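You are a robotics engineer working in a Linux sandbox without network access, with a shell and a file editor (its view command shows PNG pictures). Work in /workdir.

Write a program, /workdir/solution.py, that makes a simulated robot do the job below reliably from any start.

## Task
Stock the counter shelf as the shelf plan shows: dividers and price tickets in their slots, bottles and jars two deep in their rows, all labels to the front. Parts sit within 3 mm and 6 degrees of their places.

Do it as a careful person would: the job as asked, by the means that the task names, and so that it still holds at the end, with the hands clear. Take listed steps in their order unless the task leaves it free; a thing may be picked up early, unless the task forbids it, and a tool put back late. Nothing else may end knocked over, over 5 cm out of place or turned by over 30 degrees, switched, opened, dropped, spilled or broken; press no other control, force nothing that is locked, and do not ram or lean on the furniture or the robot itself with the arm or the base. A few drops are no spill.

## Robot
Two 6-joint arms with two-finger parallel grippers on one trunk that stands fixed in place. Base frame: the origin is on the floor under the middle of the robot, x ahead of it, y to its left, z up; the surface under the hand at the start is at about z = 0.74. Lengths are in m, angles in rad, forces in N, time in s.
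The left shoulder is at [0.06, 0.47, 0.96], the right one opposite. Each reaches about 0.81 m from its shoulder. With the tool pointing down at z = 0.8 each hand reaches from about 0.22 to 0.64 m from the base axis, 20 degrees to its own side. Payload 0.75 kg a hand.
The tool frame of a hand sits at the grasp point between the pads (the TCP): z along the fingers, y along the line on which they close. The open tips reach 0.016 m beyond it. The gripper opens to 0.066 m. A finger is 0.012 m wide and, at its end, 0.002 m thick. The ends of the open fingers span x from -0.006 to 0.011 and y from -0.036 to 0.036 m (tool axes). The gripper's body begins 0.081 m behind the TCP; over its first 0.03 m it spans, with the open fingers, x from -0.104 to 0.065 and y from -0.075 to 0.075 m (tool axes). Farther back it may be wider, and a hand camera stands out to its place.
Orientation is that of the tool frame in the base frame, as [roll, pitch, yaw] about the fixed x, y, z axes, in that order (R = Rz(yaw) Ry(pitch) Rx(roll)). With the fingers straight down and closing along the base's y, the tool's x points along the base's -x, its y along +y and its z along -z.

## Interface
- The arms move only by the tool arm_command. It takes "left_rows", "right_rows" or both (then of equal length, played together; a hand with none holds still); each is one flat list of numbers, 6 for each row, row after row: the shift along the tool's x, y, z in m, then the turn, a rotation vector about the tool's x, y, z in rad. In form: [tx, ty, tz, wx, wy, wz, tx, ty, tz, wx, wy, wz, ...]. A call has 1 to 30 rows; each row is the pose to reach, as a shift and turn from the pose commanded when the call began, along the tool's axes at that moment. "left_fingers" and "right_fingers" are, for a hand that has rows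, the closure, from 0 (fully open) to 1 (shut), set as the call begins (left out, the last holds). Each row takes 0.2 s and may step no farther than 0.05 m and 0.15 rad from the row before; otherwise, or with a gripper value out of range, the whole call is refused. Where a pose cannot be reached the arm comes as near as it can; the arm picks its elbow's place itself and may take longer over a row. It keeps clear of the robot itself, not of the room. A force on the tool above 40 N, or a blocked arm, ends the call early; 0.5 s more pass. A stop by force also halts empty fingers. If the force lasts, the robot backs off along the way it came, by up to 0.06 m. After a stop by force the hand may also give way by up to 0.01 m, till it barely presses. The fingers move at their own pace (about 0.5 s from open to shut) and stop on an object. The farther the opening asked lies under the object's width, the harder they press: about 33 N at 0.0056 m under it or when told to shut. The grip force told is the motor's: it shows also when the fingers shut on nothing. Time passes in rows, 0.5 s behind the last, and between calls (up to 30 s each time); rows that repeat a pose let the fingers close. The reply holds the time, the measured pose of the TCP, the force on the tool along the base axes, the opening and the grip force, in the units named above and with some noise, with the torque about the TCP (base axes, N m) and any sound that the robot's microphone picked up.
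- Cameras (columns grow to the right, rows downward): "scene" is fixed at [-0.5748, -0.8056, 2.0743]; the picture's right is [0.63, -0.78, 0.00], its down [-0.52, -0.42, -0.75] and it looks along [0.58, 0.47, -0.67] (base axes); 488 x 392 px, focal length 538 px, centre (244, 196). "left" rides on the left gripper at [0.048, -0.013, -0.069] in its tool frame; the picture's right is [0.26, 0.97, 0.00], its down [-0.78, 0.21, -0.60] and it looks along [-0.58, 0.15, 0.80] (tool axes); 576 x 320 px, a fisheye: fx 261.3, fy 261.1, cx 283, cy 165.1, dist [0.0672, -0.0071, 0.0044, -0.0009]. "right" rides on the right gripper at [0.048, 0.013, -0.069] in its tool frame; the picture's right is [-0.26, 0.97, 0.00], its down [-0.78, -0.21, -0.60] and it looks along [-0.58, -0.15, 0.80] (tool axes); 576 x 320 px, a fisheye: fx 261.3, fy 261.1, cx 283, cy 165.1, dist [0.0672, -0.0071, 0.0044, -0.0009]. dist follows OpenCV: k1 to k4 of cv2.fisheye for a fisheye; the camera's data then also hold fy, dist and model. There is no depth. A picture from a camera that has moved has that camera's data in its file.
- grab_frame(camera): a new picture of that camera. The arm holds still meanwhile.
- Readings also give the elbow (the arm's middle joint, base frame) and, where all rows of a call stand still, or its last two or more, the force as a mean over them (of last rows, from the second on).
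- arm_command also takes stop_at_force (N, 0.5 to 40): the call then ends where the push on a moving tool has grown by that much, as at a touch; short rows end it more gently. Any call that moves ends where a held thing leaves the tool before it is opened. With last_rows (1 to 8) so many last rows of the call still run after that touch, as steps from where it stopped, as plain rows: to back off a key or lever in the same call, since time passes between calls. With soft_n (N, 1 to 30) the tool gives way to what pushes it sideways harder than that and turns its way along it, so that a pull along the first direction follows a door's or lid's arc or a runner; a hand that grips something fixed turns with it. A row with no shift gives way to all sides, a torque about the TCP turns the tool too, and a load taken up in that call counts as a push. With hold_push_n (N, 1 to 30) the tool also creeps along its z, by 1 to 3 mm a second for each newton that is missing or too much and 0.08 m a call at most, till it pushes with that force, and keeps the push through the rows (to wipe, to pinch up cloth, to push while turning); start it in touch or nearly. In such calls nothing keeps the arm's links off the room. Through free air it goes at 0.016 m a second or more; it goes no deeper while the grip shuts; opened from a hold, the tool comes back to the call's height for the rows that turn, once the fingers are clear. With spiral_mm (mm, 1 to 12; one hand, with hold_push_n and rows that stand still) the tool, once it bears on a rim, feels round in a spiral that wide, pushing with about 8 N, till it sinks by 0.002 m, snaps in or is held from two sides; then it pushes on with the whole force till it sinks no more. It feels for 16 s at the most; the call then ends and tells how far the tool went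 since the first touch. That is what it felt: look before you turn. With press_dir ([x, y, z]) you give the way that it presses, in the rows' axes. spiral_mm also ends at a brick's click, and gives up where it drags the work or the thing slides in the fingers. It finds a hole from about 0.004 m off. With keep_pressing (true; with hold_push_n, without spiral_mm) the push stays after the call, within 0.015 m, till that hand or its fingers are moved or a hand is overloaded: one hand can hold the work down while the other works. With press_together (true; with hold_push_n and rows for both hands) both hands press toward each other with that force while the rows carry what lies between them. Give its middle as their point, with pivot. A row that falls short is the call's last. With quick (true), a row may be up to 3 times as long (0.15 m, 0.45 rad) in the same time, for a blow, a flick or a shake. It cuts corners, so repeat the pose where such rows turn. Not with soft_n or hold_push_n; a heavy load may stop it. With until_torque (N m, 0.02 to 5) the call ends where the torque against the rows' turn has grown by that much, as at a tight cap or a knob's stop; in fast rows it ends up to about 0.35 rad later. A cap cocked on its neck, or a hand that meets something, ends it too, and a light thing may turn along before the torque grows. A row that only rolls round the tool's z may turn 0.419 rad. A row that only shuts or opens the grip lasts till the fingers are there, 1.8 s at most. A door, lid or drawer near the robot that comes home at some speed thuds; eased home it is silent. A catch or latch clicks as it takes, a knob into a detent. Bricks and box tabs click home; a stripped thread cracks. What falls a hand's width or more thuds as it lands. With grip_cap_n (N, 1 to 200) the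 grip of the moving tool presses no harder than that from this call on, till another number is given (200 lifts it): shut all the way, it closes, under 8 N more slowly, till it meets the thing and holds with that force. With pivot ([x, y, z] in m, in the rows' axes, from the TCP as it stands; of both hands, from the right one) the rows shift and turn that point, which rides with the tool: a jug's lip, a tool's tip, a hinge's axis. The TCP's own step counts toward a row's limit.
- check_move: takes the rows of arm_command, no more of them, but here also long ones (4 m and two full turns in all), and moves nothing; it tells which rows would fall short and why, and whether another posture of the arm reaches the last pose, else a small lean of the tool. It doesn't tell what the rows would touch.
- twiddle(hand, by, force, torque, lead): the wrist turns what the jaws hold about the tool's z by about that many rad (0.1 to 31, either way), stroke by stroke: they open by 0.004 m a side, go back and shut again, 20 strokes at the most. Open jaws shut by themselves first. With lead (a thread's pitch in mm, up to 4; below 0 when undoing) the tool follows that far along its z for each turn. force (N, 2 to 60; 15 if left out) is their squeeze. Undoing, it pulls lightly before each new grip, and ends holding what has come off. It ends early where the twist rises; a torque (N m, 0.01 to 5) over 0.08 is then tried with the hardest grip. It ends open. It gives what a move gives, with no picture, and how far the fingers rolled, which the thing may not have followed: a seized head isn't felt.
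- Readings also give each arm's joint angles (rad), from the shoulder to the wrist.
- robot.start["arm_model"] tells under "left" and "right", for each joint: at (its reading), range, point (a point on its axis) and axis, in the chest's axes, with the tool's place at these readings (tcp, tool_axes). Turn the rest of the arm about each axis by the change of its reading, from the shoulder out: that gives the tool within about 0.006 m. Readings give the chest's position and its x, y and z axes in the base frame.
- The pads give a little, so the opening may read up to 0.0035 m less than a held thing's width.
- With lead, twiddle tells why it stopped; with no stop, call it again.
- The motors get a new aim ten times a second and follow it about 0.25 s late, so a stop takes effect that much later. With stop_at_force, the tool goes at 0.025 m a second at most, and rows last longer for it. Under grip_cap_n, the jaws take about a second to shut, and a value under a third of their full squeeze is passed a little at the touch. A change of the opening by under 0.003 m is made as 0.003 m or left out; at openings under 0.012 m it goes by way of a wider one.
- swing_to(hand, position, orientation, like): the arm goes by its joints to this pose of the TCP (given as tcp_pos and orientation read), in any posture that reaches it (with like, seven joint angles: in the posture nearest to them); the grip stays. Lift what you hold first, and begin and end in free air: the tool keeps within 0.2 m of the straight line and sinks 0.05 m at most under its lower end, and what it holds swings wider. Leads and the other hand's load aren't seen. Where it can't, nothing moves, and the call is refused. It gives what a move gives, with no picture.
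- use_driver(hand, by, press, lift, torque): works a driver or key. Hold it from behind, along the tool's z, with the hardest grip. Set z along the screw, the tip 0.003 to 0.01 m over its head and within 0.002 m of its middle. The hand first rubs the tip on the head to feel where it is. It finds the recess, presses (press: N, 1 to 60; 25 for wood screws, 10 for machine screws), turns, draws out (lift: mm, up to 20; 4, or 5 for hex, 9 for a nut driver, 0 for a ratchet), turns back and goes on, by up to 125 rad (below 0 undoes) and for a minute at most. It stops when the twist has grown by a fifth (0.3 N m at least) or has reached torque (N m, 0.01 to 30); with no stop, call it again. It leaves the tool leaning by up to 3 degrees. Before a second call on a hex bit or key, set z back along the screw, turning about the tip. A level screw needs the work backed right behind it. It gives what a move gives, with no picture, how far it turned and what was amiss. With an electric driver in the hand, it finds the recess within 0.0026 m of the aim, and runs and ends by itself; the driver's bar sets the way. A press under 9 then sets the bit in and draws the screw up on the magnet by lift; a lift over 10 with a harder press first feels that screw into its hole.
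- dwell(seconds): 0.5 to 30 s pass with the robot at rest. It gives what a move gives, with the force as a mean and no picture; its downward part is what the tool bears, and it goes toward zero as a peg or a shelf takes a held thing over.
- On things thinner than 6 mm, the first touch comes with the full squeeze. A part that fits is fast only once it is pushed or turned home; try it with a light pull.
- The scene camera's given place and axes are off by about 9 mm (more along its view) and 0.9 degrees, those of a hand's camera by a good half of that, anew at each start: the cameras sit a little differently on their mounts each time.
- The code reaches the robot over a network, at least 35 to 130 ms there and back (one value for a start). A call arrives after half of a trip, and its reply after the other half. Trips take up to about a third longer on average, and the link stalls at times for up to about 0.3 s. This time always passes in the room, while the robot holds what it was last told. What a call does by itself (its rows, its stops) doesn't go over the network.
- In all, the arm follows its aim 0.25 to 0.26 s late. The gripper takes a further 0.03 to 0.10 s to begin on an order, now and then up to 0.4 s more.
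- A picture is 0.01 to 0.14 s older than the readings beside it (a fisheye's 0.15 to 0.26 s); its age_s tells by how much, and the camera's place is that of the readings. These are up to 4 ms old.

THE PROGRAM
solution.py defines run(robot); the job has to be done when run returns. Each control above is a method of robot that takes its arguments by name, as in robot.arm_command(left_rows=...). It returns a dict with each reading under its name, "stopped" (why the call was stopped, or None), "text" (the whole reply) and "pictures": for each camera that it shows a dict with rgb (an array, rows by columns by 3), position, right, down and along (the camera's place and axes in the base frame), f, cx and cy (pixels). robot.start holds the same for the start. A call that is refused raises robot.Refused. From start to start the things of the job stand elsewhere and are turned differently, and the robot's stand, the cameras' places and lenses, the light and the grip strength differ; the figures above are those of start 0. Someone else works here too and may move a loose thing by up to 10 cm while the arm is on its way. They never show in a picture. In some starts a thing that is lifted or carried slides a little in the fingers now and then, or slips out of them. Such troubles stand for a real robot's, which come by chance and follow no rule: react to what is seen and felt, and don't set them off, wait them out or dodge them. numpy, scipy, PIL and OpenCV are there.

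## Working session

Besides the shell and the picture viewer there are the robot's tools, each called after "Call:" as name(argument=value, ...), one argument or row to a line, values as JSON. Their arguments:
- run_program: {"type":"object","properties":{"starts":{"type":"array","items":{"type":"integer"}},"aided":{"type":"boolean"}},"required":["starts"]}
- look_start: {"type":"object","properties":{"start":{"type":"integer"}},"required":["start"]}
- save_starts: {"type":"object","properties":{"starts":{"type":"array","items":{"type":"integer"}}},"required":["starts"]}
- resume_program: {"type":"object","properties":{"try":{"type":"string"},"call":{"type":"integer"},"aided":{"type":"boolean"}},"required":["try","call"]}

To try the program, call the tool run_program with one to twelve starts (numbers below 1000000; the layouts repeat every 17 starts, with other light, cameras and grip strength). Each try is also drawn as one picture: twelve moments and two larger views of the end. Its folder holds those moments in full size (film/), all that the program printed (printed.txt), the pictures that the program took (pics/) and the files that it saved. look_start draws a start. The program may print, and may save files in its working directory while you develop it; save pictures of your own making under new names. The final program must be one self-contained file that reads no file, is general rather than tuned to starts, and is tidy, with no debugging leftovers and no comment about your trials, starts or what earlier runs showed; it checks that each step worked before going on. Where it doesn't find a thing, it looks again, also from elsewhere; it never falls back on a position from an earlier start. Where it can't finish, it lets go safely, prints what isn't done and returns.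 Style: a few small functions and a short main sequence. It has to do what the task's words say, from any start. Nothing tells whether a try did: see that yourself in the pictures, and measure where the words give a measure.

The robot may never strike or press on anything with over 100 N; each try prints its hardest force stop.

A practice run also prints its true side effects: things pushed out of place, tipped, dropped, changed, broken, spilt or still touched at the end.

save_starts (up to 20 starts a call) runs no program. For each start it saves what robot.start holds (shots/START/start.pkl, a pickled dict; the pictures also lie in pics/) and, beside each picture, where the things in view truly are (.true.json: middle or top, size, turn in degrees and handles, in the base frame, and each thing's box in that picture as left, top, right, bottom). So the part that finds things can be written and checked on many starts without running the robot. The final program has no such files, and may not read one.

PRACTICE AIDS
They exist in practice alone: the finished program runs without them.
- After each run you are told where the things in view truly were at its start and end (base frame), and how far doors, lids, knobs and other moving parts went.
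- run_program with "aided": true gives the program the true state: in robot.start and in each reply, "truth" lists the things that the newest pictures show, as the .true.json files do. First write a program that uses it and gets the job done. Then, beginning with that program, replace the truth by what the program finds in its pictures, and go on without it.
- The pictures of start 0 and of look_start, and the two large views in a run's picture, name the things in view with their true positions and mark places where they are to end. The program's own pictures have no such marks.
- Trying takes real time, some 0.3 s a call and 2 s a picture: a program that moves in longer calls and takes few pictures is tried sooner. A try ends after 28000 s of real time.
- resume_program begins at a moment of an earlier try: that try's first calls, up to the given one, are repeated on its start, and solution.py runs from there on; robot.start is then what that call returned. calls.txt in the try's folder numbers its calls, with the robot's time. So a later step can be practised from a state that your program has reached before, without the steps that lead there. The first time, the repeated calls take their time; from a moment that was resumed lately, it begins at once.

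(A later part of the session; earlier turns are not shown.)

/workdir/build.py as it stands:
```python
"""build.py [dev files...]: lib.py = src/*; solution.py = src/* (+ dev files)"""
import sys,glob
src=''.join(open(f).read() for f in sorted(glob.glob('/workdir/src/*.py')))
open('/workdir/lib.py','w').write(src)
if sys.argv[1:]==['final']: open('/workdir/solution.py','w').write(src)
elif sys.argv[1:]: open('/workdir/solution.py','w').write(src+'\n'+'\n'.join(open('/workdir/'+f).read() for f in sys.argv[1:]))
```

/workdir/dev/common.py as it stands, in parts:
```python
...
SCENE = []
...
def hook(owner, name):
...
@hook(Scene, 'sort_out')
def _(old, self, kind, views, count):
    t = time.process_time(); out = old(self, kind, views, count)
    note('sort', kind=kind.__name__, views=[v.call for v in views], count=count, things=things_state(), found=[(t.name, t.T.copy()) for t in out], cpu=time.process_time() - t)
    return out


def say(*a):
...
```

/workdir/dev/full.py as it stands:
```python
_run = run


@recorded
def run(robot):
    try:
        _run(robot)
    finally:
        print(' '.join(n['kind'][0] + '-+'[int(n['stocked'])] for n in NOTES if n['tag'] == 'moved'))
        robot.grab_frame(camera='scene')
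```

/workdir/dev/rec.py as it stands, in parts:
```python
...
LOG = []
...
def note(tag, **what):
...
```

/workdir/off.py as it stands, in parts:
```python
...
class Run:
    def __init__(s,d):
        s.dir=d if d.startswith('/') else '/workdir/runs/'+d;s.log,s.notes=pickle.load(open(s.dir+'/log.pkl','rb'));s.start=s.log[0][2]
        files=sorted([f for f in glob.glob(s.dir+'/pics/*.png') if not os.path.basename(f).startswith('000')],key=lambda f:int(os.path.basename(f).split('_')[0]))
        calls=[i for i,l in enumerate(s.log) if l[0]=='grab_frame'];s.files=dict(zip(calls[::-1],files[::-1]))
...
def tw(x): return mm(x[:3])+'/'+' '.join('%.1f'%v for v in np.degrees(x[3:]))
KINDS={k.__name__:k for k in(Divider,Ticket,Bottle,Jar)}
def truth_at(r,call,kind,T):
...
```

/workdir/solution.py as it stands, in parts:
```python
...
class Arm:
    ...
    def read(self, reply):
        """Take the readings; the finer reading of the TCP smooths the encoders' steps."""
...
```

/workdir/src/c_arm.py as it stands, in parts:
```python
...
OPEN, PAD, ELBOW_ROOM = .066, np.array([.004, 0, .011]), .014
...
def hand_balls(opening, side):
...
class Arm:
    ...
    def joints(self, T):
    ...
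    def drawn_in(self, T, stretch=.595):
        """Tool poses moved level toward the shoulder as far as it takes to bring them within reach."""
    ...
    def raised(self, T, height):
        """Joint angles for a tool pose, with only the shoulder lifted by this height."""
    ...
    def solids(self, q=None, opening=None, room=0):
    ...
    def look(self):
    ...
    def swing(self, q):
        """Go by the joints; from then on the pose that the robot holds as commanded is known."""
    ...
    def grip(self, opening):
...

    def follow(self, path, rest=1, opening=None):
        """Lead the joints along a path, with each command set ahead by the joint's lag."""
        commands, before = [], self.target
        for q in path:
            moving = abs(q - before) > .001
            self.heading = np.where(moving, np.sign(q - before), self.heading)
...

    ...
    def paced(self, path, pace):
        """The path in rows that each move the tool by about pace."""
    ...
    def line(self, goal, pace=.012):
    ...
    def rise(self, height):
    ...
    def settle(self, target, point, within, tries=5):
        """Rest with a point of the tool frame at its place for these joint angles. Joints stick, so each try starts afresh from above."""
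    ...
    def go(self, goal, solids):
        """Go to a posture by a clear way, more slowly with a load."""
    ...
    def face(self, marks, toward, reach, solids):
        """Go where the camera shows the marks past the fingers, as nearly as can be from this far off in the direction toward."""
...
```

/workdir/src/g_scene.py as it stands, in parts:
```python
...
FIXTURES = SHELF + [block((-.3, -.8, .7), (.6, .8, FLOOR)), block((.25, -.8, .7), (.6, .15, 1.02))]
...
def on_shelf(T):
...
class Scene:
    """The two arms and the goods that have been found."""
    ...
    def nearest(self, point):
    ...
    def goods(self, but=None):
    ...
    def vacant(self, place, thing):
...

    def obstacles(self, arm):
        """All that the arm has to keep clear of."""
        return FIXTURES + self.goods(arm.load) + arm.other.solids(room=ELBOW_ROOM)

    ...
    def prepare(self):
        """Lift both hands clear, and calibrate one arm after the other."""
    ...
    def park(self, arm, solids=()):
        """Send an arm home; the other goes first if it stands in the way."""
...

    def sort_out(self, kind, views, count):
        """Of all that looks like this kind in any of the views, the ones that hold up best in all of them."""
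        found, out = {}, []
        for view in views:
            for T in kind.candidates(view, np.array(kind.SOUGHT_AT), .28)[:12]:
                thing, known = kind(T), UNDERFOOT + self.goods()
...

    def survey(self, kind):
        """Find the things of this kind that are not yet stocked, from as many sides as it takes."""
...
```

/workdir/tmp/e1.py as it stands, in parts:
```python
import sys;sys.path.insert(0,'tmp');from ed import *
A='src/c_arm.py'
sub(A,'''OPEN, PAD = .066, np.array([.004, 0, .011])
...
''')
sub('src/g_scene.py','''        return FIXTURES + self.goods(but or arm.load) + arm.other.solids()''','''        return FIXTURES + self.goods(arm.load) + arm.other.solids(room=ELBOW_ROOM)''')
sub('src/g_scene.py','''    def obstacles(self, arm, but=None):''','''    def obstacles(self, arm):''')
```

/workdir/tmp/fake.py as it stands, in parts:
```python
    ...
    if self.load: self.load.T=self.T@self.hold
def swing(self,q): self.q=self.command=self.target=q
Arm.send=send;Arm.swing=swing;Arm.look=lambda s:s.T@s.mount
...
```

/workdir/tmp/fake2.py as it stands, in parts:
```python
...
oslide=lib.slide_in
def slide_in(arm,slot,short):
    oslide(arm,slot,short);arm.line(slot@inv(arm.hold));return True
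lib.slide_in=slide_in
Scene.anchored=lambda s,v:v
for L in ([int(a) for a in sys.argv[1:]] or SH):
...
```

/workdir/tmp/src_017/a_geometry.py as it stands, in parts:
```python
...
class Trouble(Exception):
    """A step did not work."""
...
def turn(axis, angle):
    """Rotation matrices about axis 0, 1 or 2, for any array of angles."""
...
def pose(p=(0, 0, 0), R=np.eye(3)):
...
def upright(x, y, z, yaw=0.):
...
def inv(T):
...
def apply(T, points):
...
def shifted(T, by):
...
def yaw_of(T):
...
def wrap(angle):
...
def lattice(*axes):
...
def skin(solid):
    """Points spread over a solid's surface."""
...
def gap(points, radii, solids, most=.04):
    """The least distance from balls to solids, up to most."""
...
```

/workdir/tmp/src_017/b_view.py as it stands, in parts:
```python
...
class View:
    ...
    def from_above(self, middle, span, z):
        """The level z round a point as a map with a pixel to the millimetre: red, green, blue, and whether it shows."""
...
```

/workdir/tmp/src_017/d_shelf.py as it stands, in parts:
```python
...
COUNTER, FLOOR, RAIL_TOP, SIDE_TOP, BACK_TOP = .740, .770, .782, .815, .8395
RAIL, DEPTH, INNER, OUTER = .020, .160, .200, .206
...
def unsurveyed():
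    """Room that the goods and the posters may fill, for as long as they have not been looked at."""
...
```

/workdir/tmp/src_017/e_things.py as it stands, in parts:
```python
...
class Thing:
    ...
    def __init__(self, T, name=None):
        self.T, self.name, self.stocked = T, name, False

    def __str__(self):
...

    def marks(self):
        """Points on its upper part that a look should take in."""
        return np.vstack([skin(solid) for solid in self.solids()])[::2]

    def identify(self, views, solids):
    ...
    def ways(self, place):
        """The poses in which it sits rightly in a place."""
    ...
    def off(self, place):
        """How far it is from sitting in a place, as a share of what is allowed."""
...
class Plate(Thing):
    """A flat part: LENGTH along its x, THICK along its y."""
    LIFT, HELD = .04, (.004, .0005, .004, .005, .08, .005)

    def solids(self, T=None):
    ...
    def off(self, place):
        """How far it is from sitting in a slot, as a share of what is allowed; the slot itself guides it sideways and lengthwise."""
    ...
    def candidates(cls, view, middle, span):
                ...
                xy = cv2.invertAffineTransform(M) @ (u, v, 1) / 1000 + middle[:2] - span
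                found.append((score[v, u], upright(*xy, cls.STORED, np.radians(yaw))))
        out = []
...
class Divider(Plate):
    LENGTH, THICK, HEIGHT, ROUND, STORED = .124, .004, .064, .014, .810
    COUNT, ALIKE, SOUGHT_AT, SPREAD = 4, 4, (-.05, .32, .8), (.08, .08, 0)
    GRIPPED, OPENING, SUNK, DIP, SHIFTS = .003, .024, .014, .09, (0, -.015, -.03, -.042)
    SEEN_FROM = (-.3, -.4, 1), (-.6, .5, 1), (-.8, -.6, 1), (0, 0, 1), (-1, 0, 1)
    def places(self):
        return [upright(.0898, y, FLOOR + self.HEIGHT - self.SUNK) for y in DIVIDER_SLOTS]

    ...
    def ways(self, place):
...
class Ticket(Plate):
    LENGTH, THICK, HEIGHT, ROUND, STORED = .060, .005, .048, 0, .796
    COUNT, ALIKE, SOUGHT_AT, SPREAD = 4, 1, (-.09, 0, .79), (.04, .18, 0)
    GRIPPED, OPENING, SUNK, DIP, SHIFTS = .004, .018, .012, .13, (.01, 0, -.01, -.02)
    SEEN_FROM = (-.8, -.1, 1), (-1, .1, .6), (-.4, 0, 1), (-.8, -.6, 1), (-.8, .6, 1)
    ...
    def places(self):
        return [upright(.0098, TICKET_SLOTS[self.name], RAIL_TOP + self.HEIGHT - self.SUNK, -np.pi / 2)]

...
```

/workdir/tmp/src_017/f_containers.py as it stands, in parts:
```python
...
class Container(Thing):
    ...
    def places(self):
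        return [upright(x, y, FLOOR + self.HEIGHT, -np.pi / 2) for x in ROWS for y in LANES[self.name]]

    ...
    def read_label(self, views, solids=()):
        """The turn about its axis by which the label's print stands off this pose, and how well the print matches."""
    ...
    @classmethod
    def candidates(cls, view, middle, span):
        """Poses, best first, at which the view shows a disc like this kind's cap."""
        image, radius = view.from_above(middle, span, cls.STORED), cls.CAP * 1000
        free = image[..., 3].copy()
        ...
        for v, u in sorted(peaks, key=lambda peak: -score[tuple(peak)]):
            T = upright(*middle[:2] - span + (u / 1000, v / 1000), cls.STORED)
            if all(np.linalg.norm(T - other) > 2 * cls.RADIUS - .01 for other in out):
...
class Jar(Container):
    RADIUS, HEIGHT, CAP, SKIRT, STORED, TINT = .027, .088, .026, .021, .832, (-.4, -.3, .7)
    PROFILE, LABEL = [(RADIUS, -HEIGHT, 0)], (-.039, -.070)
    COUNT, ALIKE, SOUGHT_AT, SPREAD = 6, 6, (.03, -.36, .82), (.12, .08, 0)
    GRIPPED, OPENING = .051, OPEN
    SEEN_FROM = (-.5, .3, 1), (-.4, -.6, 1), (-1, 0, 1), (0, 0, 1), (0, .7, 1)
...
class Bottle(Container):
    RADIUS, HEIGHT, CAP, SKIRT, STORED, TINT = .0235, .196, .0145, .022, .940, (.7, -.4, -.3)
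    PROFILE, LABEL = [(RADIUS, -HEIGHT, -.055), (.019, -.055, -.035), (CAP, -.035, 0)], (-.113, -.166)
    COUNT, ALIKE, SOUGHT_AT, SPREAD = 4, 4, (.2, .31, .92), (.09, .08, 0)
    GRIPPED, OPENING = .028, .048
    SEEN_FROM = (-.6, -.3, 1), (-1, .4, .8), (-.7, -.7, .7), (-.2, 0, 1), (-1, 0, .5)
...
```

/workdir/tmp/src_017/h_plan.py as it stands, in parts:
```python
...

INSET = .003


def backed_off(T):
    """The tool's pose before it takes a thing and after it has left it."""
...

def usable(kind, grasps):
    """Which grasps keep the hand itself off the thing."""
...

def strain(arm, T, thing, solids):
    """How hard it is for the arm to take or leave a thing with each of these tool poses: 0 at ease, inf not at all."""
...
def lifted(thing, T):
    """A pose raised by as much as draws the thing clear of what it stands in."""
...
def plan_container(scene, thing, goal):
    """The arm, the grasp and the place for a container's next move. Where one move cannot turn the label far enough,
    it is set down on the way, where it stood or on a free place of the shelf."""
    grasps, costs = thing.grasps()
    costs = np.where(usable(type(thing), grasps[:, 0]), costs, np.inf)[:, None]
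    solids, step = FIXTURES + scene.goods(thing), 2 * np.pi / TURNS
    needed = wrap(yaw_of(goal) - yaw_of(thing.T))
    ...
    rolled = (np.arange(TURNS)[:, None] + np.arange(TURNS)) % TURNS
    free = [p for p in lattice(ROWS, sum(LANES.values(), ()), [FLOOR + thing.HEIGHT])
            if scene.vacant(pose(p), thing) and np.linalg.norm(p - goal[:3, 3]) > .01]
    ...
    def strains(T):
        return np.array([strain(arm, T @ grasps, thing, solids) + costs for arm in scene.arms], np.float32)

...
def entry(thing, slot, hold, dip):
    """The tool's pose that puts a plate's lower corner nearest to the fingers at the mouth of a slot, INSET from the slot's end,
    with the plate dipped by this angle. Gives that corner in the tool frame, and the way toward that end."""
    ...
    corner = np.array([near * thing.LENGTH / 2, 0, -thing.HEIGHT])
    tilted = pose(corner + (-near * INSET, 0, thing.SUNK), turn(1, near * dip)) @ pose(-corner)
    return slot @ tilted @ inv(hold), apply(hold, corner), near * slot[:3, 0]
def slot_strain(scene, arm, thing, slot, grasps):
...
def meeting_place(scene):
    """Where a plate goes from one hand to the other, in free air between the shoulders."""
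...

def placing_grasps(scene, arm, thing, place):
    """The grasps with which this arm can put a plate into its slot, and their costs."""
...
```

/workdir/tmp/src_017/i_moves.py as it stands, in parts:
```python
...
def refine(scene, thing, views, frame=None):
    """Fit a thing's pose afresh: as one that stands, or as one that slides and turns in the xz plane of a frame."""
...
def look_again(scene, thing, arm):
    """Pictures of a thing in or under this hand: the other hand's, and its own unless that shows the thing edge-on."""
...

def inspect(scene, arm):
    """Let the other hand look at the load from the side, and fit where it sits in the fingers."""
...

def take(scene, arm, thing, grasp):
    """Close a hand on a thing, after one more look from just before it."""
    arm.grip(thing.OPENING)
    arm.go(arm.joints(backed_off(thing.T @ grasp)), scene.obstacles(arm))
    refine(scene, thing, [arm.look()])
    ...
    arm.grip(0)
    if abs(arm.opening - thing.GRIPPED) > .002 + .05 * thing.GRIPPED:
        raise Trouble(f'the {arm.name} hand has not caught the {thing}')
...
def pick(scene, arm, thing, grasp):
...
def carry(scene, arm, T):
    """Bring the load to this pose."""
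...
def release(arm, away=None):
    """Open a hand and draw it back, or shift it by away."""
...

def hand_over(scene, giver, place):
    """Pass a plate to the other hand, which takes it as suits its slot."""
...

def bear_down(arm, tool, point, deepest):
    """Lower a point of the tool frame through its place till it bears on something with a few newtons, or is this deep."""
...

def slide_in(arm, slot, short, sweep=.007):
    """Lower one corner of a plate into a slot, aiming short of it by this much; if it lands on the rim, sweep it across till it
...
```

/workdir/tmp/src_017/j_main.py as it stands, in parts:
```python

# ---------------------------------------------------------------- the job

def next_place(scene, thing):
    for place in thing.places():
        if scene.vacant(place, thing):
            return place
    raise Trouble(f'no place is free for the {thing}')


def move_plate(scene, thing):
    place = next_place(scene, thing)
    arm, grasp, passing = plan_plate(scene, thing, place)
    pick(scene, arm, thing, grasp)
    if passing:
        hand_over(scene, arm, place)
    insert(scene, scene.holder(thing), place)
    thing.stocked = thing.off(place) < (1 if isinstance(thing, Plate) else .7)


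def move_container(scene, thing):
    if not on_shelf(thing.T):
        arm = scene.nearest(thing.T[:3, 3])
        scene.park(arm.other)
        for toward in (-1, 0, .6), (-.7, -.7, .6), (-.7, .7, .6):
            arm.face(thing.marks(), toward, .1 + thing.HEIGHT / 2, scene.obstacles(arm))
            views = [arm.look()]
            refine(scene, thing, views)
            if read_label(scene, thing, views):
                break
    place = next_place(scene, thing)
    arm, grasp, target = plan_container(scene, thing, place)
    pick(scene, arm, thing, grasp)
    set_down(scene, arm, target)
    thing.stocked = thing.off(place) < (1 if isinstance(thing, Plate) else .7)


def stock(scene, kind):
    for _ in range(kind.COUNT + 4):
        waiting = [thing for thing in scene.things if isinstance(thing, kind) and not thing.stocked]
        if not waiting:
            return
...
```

```bash
cd /workdir && export OMP_NUM_THREADS=1 OPENBLAS_NUM_THREADS=1; cat > tmp/e2.py <<'E'
import sys;sys.path.insert(0,'tmp');from ed import *
T='src/e_things.py';C='src/f_containers.py';G='src/g_scene.py';P='src/h_plan.py';M='src/i_moves.py';J='src/j_main.py'
sub(T,'''        self.T, self.name, self.stocked = T, name, False
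''','''        self.T, self.name, self.stocked, self.failures = T, name, False, 0
        self.origin, self.target, self.drift = T, None, np.zeros(3)
''')
sub(T,'''    def marks(self):
        """Points on its upper part that a look should take in."""
        return np.vstack([skin(solid) for solid in self.solids()])[::2]
''','''    def marks(self, T=None):
        """Points on it that a look should take in."""
        return np.vstack([skin(solid) for solid in self.solids(T)])[::2]
''')
sub(T,'''    LIFT, HELD = .04, (.004, .0005, .004, .005, .08, .005)
''','''    LIFT, WEIGHT, HELD = .04, .5, (.004, .0005, .004, .005, .08, .005)
''')
sub(T,'''    def candidates(cls, view, middle, span):''','''    def candidates(cls, view, middle, span, z):''')
sub(T,'view.from_above(middle, span, cls.STORED)','view.from_above(middle, span, z)')
sub(T,'upright(*xy, cls.STORED, np.radians(yaw))','upright(*xy, z, np.radians(yaw))')
sub(C,'''    def candidates(cls, view, middle, span):''','''    def candidates(cls, view, middle, span, z):''')
sub(C,'view.from_above(middle, span, cls.STORED)','view.from_above(middle, span, z)')
sub(C,'(u / 1000, v / 1000), cls.STORED)','(u / 1000, v / 1000), z)')
sub(T,'''    LENGTH, THICK, HEIGHT, ROUND, STORED = .124, .004, .064, .014, .810''','''    LENGTH, THICK, HEIGHT, ROUND, STORED, SHELVED = .124, .004, .064, .014, .810, .820''')
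sub(T,'''    LENGTH, THICK, HEIGHT, ROUND, STORED = .060, .005, .048, 0, .796''','''    LENGTH, THICK, HEIGHT, ROUND, STORED, SHELVED = .060, .005, .048, 0, .796, .818''')
sub(T,'''SUNK, DIP, SHIFTS = .003, .024, .014, .09, (''','''SUNK, DIP, INSET, SHIFTS = .003, .024, .014, .09, .0038, (''')
sub(T,'''SUNK, DIP, SHIFTS = .004, .018, .012, .13, (''','''SUNK, DIP, INSET, SHIFTS = .004, .018, .012, .13, .006, (''')
sub(T,'''FLOOR + self.HEIGHT - self.SUNK) for y''','''self.SHELVED) for y''')
sub(T,'''RAIL_TOP + self.HEIGHT - self.SUNK, -np.pi / 2)''','''self.SHELVED, -np.pi / 2)''')
sub(C,'''upright(x, y, FLOOR + self.HEIGHT, -np.pi / 2)''','''upright(x, y, self.SHELVED, -np.pi / 2)''')
sub(C,'''    RADIUS, HEIGHT, CAP, SKIRT, STORED, TINT = .027, .088, .026, .021, .832, (-.4, -.3, .7)''','''    RADIUS, HEIGHT, CAP, SKIRT, STORED, SHELVED, TINT = .027, .088, .026, .021, .832, .858, (-.4, -.3, .7)''')
sub(C,'''    RADIUS, HEIGHT, CAP, SKIRT, STORED, TINT = .0235, .196, .0145, .022, .940, (.7, -.4, -.3)''','''    RADIUS, HEIGHT, CAP, SKIRT, STORED, SHELVED, TINT = .0235, .196, .0145, .022, .940, .966, (.7, -.4, -.3)''')
sub(C,'''    GRIPPED, OPENING = .051, OPEN''','''    GRIPPED, OPENING, WEIGHT = .051, OPEN, 2.3''')
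sub(C,'''    GRIPPED, OPENING = .028, .048''','''    GRIPPED, OPENING, WEIGHT = .028, .048, 3.2''')

sub(G,'''    def sort_out(self, kind, views, count):''','''    def sort_out(self, kind, views, count, middle, z):''')
sub(G,'kind.candidates(view, np.array(kind.SOUGHT_AT), .28)','kind.candidates(view, middle, .28, z)')
cut(G,'    def survey(self, kind):',None,'''    def missing(self, kind):
        return kind.COUNT - sum(isinstance(thing, kind) for thing in self.things)

    def survey(self, kind, shelved=False):
        """Find the missing things of this kind, in their supply or else on the shelf, from as many sides as it takes."""
        middle, spread, z = ((DEPTH / 2, 0, kind.SHELVED), (.06, .16, 0), kind.SHELVED) if shelved else (kind.SOUGHT_AT, kind.SPREAD, kind.STORED)
        aimed_at, views, found = np.array(middle), [], []
        for toward in kind.SEEN_FROM:
            arm = self.nearest(aimed_at + .1 * np.array(toward))
            self.park(arm.other, unsurveyed())
            marks = aimed_at + lattice(np.linspace(-1, 1, 5), np.linspace(-1, 1, 7), [0]) * spread
            arm.face(marks, toward, .28, self.obstacles(arm) + unsurveyed())
            views.append(arm.look())
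            found = self.sort_out(kind, views, self.missing(kind), np.array(middle), z)
            if len(found) == self.missing(kind) and len(views) > 2:
                break
            if found:
                aimed_at = (aimed_at + 2 * np.mean([thing.T[:3, 3] for thing in found], 0)) / 3
        self.things += found
''')

sub(P,'''INSET = .003


def backed_off''','''def backed_off''')
cut(P,'def usable(kind, grasps):','def strain(','''def grasps_of(thing):
    """The grasps that keep the hand itself off a thing, and their costs, which are shaken up anew after each failure."""
    grasps, costs = thing.grasps()
    costs = costs + np.random.default_rng(thing.failures).uniform(0, .2 * min(thing.failures, 3), len(costs))
    for side in (1, -1):
        points, radii = hand_balls(thing.OPENING, side)
        fit = gap(apply(grasps.reshape(len(costs), -1, 4, 4)[:, 0], points), radii, thing.solids(np.eye(4))) > .003
        grasps, costs = grasps[fit], costs[fit]
    return grasps, costs


''')
sub(P,'''    grasps, costs = thing.grasps()
    costs = np.where(usable(type(thing), grasps[:, 0]), costs, np.inf)[:, None]
    solids, step''','''    grasps, costs = grasps_of(thing)
    solids, step''')
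sub(P,'thing, solids) + costs for arm in scene.arms], np.float32)','thing, solids) + costs[:, None] for arm in scene.arms], np.float32)')
sub(P,'[FLOOR + thing.HEIGHT])','[thing.SHELVED])')
sub(P,'(-near * INSET, 0, thing.SUNK)','(-near * thing.INSET, 0, thing.SUNK)')
sub(P,"at the mouth of a slot, INSET from the slot's end,","at the mouth of a slot, a little in from its end,")
cut(P,'def placing_grasps(',None,'''def taking_costs(giver, q, thing, T, grasps, costs):
    """Add to the costs of the grasps what it takes the other hand to get hold of a plate at T, with the giver in the posture q."""
    fit, costs = costs < np.inf, costs.copy()
    costs[fit] += strain(giver.other, T @ grasps[fit], thing, giver.solids(q, thing.OPENING))
    return costs


def onward_costs(scene, arm, thing, place, passes, grasps, costs):
    """Add to the costs of the grasps what it takes to get a plate from this hand into its slot, with so many hand-overs."""
    if not passes:
        return costs + np.min([slot_strain(scene, arm, thing, slot, grasps) for slot in thing.ways(place)], 0)
    meeting, (takes, later) = meeting_place(scene), grasps_of(thing)
    later = onward_costs(scene, arm.other, thing, place, passes - 1, takes, later)
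    costs = costs + .3 + strain(arm, meeting @ grasps, thing, FIXTURES + scene.goods(thing))
    for k in np.flatnonzero(costs < np.inf):
        costs[k] += taking_costs(arm, arm.joints(meeting @ grasps[k]), thing, meeting, takes, later).min()
    return costs


def plan_plate(scene, thing, place):
    """The arm and the grasp with which to pick a plate up, unless it is held already, and how often to hand it over."""
    holder, best = scene.holder(thing), (np.inf,)
    for passes in range(3):
        for arm in [holder] if holder else scene.arms:
            if holder:
                grasps, costs = inv(arm.hold)[None], np.array([0. if passes else thing.failures - 1])
            else:
                grasps, costs = grasps_of(thing)
                costs = costs + strain(arm, thing.T @ grasps, thing, FIXTURES + scene.goods(thing))
            costs = onward_costs(scene, arm, thing, place, passes, grasps, costs)
            best = min(best, (costs.min(), arm, grasps[costs.argmin()], passes), key=lambda plan: plan[0])
        if best[0] < .6 * (passes + 1):
            break
    if best[0] == np.inf:
        raise Trouble(f'no hand can bring the {thing} to its slot')
    return best[1:]
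''')

cut(M,'def inspect(scene, arm):','def take(','''def inspect(scene, arm, place=None, tools=()):
    """Let the other hand look at the load from the side, and fit where it sits in the fingers. That hand keeps clear of
    the place where the load is to go, and of the tool poses that this will take."""
    thing, other = arm.load, arm.other
    later = thing.solids(place) + [solid for T in tools for solid in arm.solids(arm.joints(arm.drawn_in(T, .604)), thing.OPENING, ELBOW_ROOM)]
    side = arm.T[:3, 1] * np.sign(arm.T[:3, 1] @ (other.shoulder - thing.T[:3, 3] - .3 * X))
    toward = side + (-.5, 0, .5) + np.random.default_rng(thing.failures).normal(0, .35, 3) * bool(thing.failures)
    other.face(np.vstack([thing.marks(), thing.marks(place)[::2]]), toward, .1 + thing.HEIGHT / 2, scene.obstacles(other) + later)
    views = look_again(scene, thing, arm)
    refine(scene, thing, views)
    return views


''')
sub(M,'''    take(scene, arm, thing, grasp)
    arm.line(lifted(thing, arm.tool(arm.target)), .005)
''','''    take(scene, arm, thing, grasp)
    thing.origin = thing.T
    arm.rise(thing.LIFT)
''')
cut(M,'def hand_over(','def bear_down(','''def hand_over(scene, giver, place, passes):
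    """Pass a plate to the other hand, which takes it as suits its slot and the hand-overs that are to follow."""
    thing, taker, (grasps, costs) = giver.load, giver.other, grasps_of(giver.load)
    carry(scene, giver, meeting_place(scene))
    inspect(scene, giver)
    costs = taking_costs(giver, giver.q, thing, thing.T, grasps, onward_costs(scene, taker, thing, place, passes, grasps, costs))
    if costs.min() == np.inf:
        raise Trouble(f'the {taker.name} hand cannot take the {thing} over')
    take(scene, taker, thing, grasps[costs.argmin()])
    release(giver, .08 * giver.side * Y + .015 * Z)


''')
cut(M,'def slide_in(',None,'''def slide_in(arm, slot):
    """Lower one corner of a plate into a slot. If it lands on the rim, sweep it across with the arm's upright joint alone, which keeps
    the pressure on, till it drops in. Then draw it to the slot's end, lower the other corner and push. Tells whether it went in."""
    thing = arm.load
    tool, corner, along = entry(thing, slot, arm.hold, thing.DIP)
    axes, dip = np.array([along, slot[:3, 1], -Z]), thing.DIP * thing.LENGTH

    def corner_now():
        return axes @ (apply(arm.T, corner) - apply(tool, corner))

    def move(to, pace=.002, tool=tool):
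        arm.line(shifted(tool, to @ axes), pace)
        return corner_now()[2]

    arm.line(shifted(tool, Z * .01))
    arm.settle(arm.raised(tool, .003), corner, abs(slot[:3, :3]) @ (.002, .0007, .002), 3)
    bear_down(arm, tool, corner, .003)
    lever = axes[1] @ np.cross(Z, slot[:3, 3] - arm.shoulder) * -arm.side
    for aside in .002, -.002, .004, -.004:
        if corner_now()[2] < .002:
            arm.follow(arm.paced(np.array([arm.target, arm.target + ((aside - corner_now()[1]) / lever, .001, 0, 0, 0, 0)]), .0008))
    along, aside, depth = corner_now()
    if depth < .001 or move((along, aside, .6 * dip + .001)) < .0025:
        return False
    move((thing.INSET + .0025, aside, .6 * dip + .002))
    move((thing.INSET + .002, aside, dip + .003))
    move((thing.INSET + .001, aside, thing.SUNK + .004), .003, entry(thing, slot, arm.hold, 0)[0])
    return thing.off(slot) < 1


def insert(scene, arm, place):
    """Put the plate that a hand holds into its slot."""
    thing = arm.load
    slot = min(thing.ways(place), key=lambda slot: slot_strain(scene, arm, thing, slot, inv(arm.hold)[None])[0])
    for _ in range(3):
        carry(scene, arm, lifted(thing, slot))
        seated = slot @ inv(arm.hold)
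        inspect(scene, arm, slot, (entry(thing, slot, arm.hold, thing.DIP)[0], seated, backed_off(seated)))
        if slide_in(arm, slot):
            refine(scene, thing, look_again(scene, thing, arm))
            if thing.off(place) < 1:
                release(arm)
                return refine(scene, thing, look_again(scene, thing, arm), thing.T)
        arm.rise(thing.LIFT)
    raise Trouble(f'the {thing} does not go into its slot')


def lower(arm, tool):
    """Stand the load down with this tool pose, and let go."""
    thing, foot = arm.load, apply(arm.hold, (0, 0, -arm.load.HEIGHT))
    arm.line(lifted(thing, tool))
    arm.line(shifted(tool, Z * .014), .008)
    arm.settle(arm.raised(tool, .005), foot, (.001, .001, .003))
    bear_down(arm, tool, foot, .012)
    top = tool @ arm.hold
    release(arm)
    thing.T = upright(*apply(thing.T, (0, 0, -thing.HEIGHT))[:2], top[2, 3], yaw_of(thing.T))


def set_down(scene, arm, place):
    """Stand a container on a place, with its label turned as nearly as the arm can as the place asks.
    By how much it misses is allowed for when it has to be set down again."""
    thing = arm.load
    carry(scene, arm, lifted(thing, place))
    standing = place @ inv(arm.hold)
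    read_label(scene, thing, inspect(scene, arm, place, (standing, backed_off(standing))))
    turns = np.radians(np.arange(-14, 15))
    tools = shifted(place, -thing.drift) @ pose((0, 0, 0), turn(2, turns + yaw_of(inv(place) @ thing.T))) @ inv(arm.hold)
    wrong = abs(wrap(turns + yaw_of(inv(place) @ thing.T)))
    lower(arm, tools[np.argmin(wrong + 9 * strain(arm, tools, thing, FIXTURES + scene.goods(thing)).clip(1, 2))])
    views = look_again(scene, thing, arm)
    refine(scene, thing, views)
    read_label(scene, thing, views)
    thing.drift = thing.drift + .6 * (thing.T - place)[:3, 3].clip(-.004, .004) * (1, 1, 0)
''')
open('/workdir/'+J,'w').write('''

# ---------------------------------------------------------------- the job

KINDS, TRIES = (Divider, Ticket, Bottle, Jar), 5


def next_place(scene, thing):
    for place in thing.places():
        if scene.vacant(place, thing):
            return place
    raise Trouble(f'no place is free for the {thing}')


def look_closely(scene, thing):
    """Fit a standing container and read its label, from as many sides as it takes."""
    arm = scene.nearest(thing.T[:3, 3])
    scene.park(arm.other)
    for toward in (-1, 0, .6), (-.7, -.7, .6), (-.7, .7, .6):
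        arm.face(thing.marks(), toward, .1 + thing.HEIGHT / 2, scene.obstacles(arm))
        views = [arm.look()]
        refine(scene, thing, views)
        if read_label(scene, thing, views):
            return


def move_plate(scene, thing):
    place = next_place(scene, thing)
    arm, grasp, passes = plan_plate(scene, thing, place)
    if not arm.load:
        pick(scene, arm, thing, grasp)
    for left in reversed(range(passes)):
        hand_over(scene, scene.holder(thing), place, left)
    insert(scene, scene.holder(thing), place)
    thing.stocked = thing.off(place) < 1


def move_container(scene, thing):
    if not scene.holder(thing):
        if not on_shelf(thing.T):
            look_closely(scene, thing)
        arm, grasp, thing.target = plan_container(scene, thing, next_place(scene, thing))
        pick(scene, arm, thing, grasp)
    set_down(scene, scene.holder(thing), thing.target)
    thing.stocked = thing.off(next_place(scene, thing)) < .7


def get_clear(arm):
    """Bring a hand that may be in touch with something into free air. A hand that has lost its load opens."""
    if arm.load and not arm.holds(arm.load):
        arm.load = None
    if arm.load:
        arm.rise(.03)
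    elif arm.opening < OPEN - .003 or arm.stopped:
        arm.grip(min(arm.opening + .016, OPEN))
        arm.line(arm.drawn_in(backed_off(arm.tool(arm.target)), .604), .008)
    if arm.stopped:
        arm.swing(arm.q)


def recover(scene, thing):
    """After a step that did not work: keep the thing in the hand, or else look for it and its like again."""
    for arm in sorted(scene.arms, key=lambda arm: arm.load is not None):
        get_clear(arm)
    if not scene.holder(thing):
        scene.forget(thing)


def stock(scene, kind):
    """Bring the things of one kind to their places, trying again whatever does not work."""
    searches = 0
    for _ in range(kind.COUNT * TRIES):
        waiting = [thing for thing in scene.things if isinstance(thing, kind) and not thing.stocked]
        thing = min(waiting, key=lambda thing: thing.T[0, 3] - on_shelf(thing.T) - 2 * bool(scene.holder(thing)), default=None)
        try:
            if scene.missing(kind) and searches < 2:
                searches += 1
                scene.survey(kind)
                if scene.missing(kind):
                    scene.survey(kind, shelved=True)
                searches *= bool(scene.missing(kind))
            elif thing:
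                (move_plate if isinstance(thing, Plate) else move_container)(scene, thing)
            else:
                return
        except Trouble as trouble:
            report(trouble)
            thing.failures += 1
            recover(scene, thing)


def report(trouble):
    print(trouble)


def run(robot):
    scene = Scene(robot)
    scene.prepare()
    for kind in KINDS:
        scene.survey(kind)
    for kind in KINDS:
        stock(scene, kind)
    for arm in scene.arms:
        scene.park(arm)
''')
sub(M,'''    if abs(arm.opening - thing.GRIPPED) > .002 + .05 * thing.GRIPPED:''','''    if not arm.holds(thing):''')
sub('src/c_arm.py','''    def follow(self, path''','''    def holds(self, thing):
        return abs(self.opening - thing.GRIPPED) < .002 + .05 * thing.GRIPPED

    def follow(self, path''')
sub(G,'''    def missing(self, kind):''','''    def forget(self, lost):
        """Drop a thing that is not where it was taken to be, and with it its like that are still in the supply."""
        self.things = [thing for thing in self.things if thing is not lost and (type(thing) is not type(lost) or on_shelf(thing.T))]

    def missing(self, kind):''')
E
python3 tmp/e2.py && python3 - <<'E'
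import sys;sys.path.insert(0,'tmp');from ed import *
sub('dev/common.py','''def _(old, self, kind, views, count):
    t = time.process_time(); out = old(self, kind, views, count)''','''def _(old, self, kind, views, count, middle, z):
    t = time.process_time(); out = old(self, kind, views, count, middle, z)''')
open('dev/common.py','a').write('''

def report(trouble):
    note('say', text='TROUBLE %s @%s' % (trouble, '>'.join(f.name for f in traceback.extract_tb(trouble.__traceback__) if f.name not in ('_', '<lambda>', 'stock'))))
    print(len(LOG) - 1, str(trouble)[4:70])


@hook(globals(), 'slide_in')
def _(old, arm, slot):
    n = len(LOG); ok = old(arm, slot); say('slide', arm.name[0], ok, len(LOG) - n); return ok


@hook(globals(), 'bear_down')
def _(old, arm, *a):
    if isinstance(arm.load, Container): look_again(SCENE[0], arm.load, arm)
    old(arm, *a)


@hook(globals(), 'pick')
def _(old, scene, arm, thing, grasp):
    T = thing.T @ grasp
    say('pick', arm.name[0], 'tilt %.0f heading %.0f' % (np.degrees(np.arccos(-T[2, 2])), np.degrees(np.arctan2(T[1, 2], T[0, 2]))), 'cam', 'under' if T[2, 0] < 0 else 'over')
    old(scene, arm, thing, grasp)
''')
sub('tmp/fake2.py','''def slide_in(arm,slot,short):
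    oslide(arm,slot,short);''','''def slide_in(arm,slot):
    oslide(arm,slot);''')
sub('tmp/fake2.py','''Scene.anchored''','''def report(t): raise t
lib.report=report
Scene.anchored''')
sub('tmp/fake.py','def swing(self,q): self.q=self.command=self.target=q','def swing(self,q): self.q=self.command=self.target=q;self.stopped=False')
E
sed -i 's/^KINDS={k.__name__/KINDS={k.__name__/' off.py; python3 build.py; cd tmp; (python3 fake2.py 0 1 2 3 4 5 6 7 8 > f1.txt 2>&1 &) ; python3 fake2.py 9 10 11 12 13 14 15 16 > f2.txt 2>&1; sleep 20; cat f1.txt f2.txt
```

```text
L 0: lllrlr rlrr llll rrrrrr 18 18 rows 3462 57s
L 1: llllr llrr llll rrrrrr 18 18 rows 3282 57s
L 2: llrlrlr rrrr llll rrrrrr 18 18 rows 3660 52s
L 3: llllr lrll llll rrrrrr 18 18 rows 3319 49s
L 4: llrlrlr rrrr llll rrrrrr 18 18 rows 3844 48s
L 9: llll lrll llll rrrrrr 18 18 rows 3196 48s
L 10: llr
    [ 1.43  0.34  1.47 -0.53  1.19  1.38] [0.73 0.12 1.91 1.02 0.73 1.64] [23.3 -1.1] the right arm finds no clear way ['report', 'stock', 'move_plate', 'hand_over', 'take', 'take', 'go', 'go'] divider [-0.201 -0.019  0.95 ]
1 18 rows 292 7s
L 11: lllrlr llrlr llll rrrrrr 18 18 rows 3694 46s
L 12: lllrlr rlrr llll rrrrrr 18 18 rows 3539 47s
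L 13: lllrlr rlrr llll rrrrrr 18 18 rows 3481 50s
L 14: lllr
    [ 1.43  0.34  1.47 -0.53  1.19  1.38] [0.73 0.12 1.91 1.02 0.73 1.64] [23.3 -1.1] the right arm finds no clear way ['report', 'stock', 'move_plate', 'hand_over', 'take', 'take', 'go', 'go'] divider [-0.102  0.021  0.95 ]
2 18 rows 482 7s
L 15: llllr lrll llll rrrrrr 18 18 rows 3409 50s
L 16: lllrlr rrlr Traceback (most recent call last):
  File "/workdir/tmp/fake2.py", line 24, in <module>
    for kind in Divider,Ticket,Bottle,Jar: stock(sc,kind);print(end=' ')
                                           ~~~~~^^^^^^^^^
  File "/workdir/lib.py", line 1637, in stock
    scene.survey(kind)
    ~~~~~~~~~~~~^^^^^^
  File "/workdir/lib.py", line 1235, in survey
    found = self.sort_out(kind, views, self.missing(kind), np.array(middle), z)
  File "/workdir/lib.py", line 1207, in sort_out
    for T in kind.candidates(view, middle, .28, z)[:12]:
             ~~~~~~~~~~~~~~~^^^^^^^^^^^^^^^^^^^^^^
  File "/workdir/lib.py", line 1090, in candidates
    image, radius = view.from_above(middle, span, z), cls.CAP * 1000
                    ^^^^^^^^^^^^^^^
AttributeError: 'numpy.ndarray' object has no attribute 'from_above'
```

```bash
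cd /workdir && export OMP_NUM_THREADS=1 OPENBLAS_NUM_THREADS=1; python3 - <<'E'
import sys;sys.path.insert(0,'tmp');from ed import *
sub('src/g_scene.py','def obstacles(self, arm):','def obstacles(self, arm, room=ELBOW_ROOM):')
sub('src/g_scene.py','arm.other.solids(room=ELBOW_ROOM)','arm.other.solids(room=room)')
sub('src/i_moves.py','backed_off(thing.T @ grasp)), scene.obstacles(arm))','backed_off(thing.T @ grasp)), scene.obstacles(arm, 0))')
sub('tmp/fake2.py','Scene.anchored','Scene.missing=lambda s,k:0\nScene.anchored')
E
python3 build.py; cd tmp; cat f1.txt | tail -4; (python3 fake2.py 14 16 > f1.txt 2>&1 &) ; python3 fake2.py 10 5 > f2.txt 2>&1; sleep 5; cat f1.txt f2.txt
```

```text
L 3: llllr lrll llll rrrrrr 18 18 rows 3319 49s
L 4: llrlrlr rrrr llll rrrrrr 18 18 rows 3844 48s
L 5: llll llrl llll rrrrrr 18 18 rows 3219 47s
L 6: lllrlr rlrr llll rrrrrr 18 18 rows 3500 57s
L 14: lllrlr rrlr llll rrrrrr 18 18 rows 3583 78s
L 16: lllrlr rrlr lll rrrrr 16 16 rows 3163 53s
L 7: llrlrlr rrlr llll rrrrrr 18 18 rows 3486 63s
L 8: lllrlr rlrr llll rrrrrr 18 18 rows 3336 83s
L 10: llrllrlr lrlrll llll rrrrrr 18 18 rows 4172 91s
L 5: llll llrl llll rrrrrr 18 18 rows 3219 57s
```

```bash
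cd /workdir && python3 build.py dev/rec.py dev/common.py dev/full.py && python3 -c "import ast;ast.parse(open('solution.py').read())"
```

```text
(no output)
```

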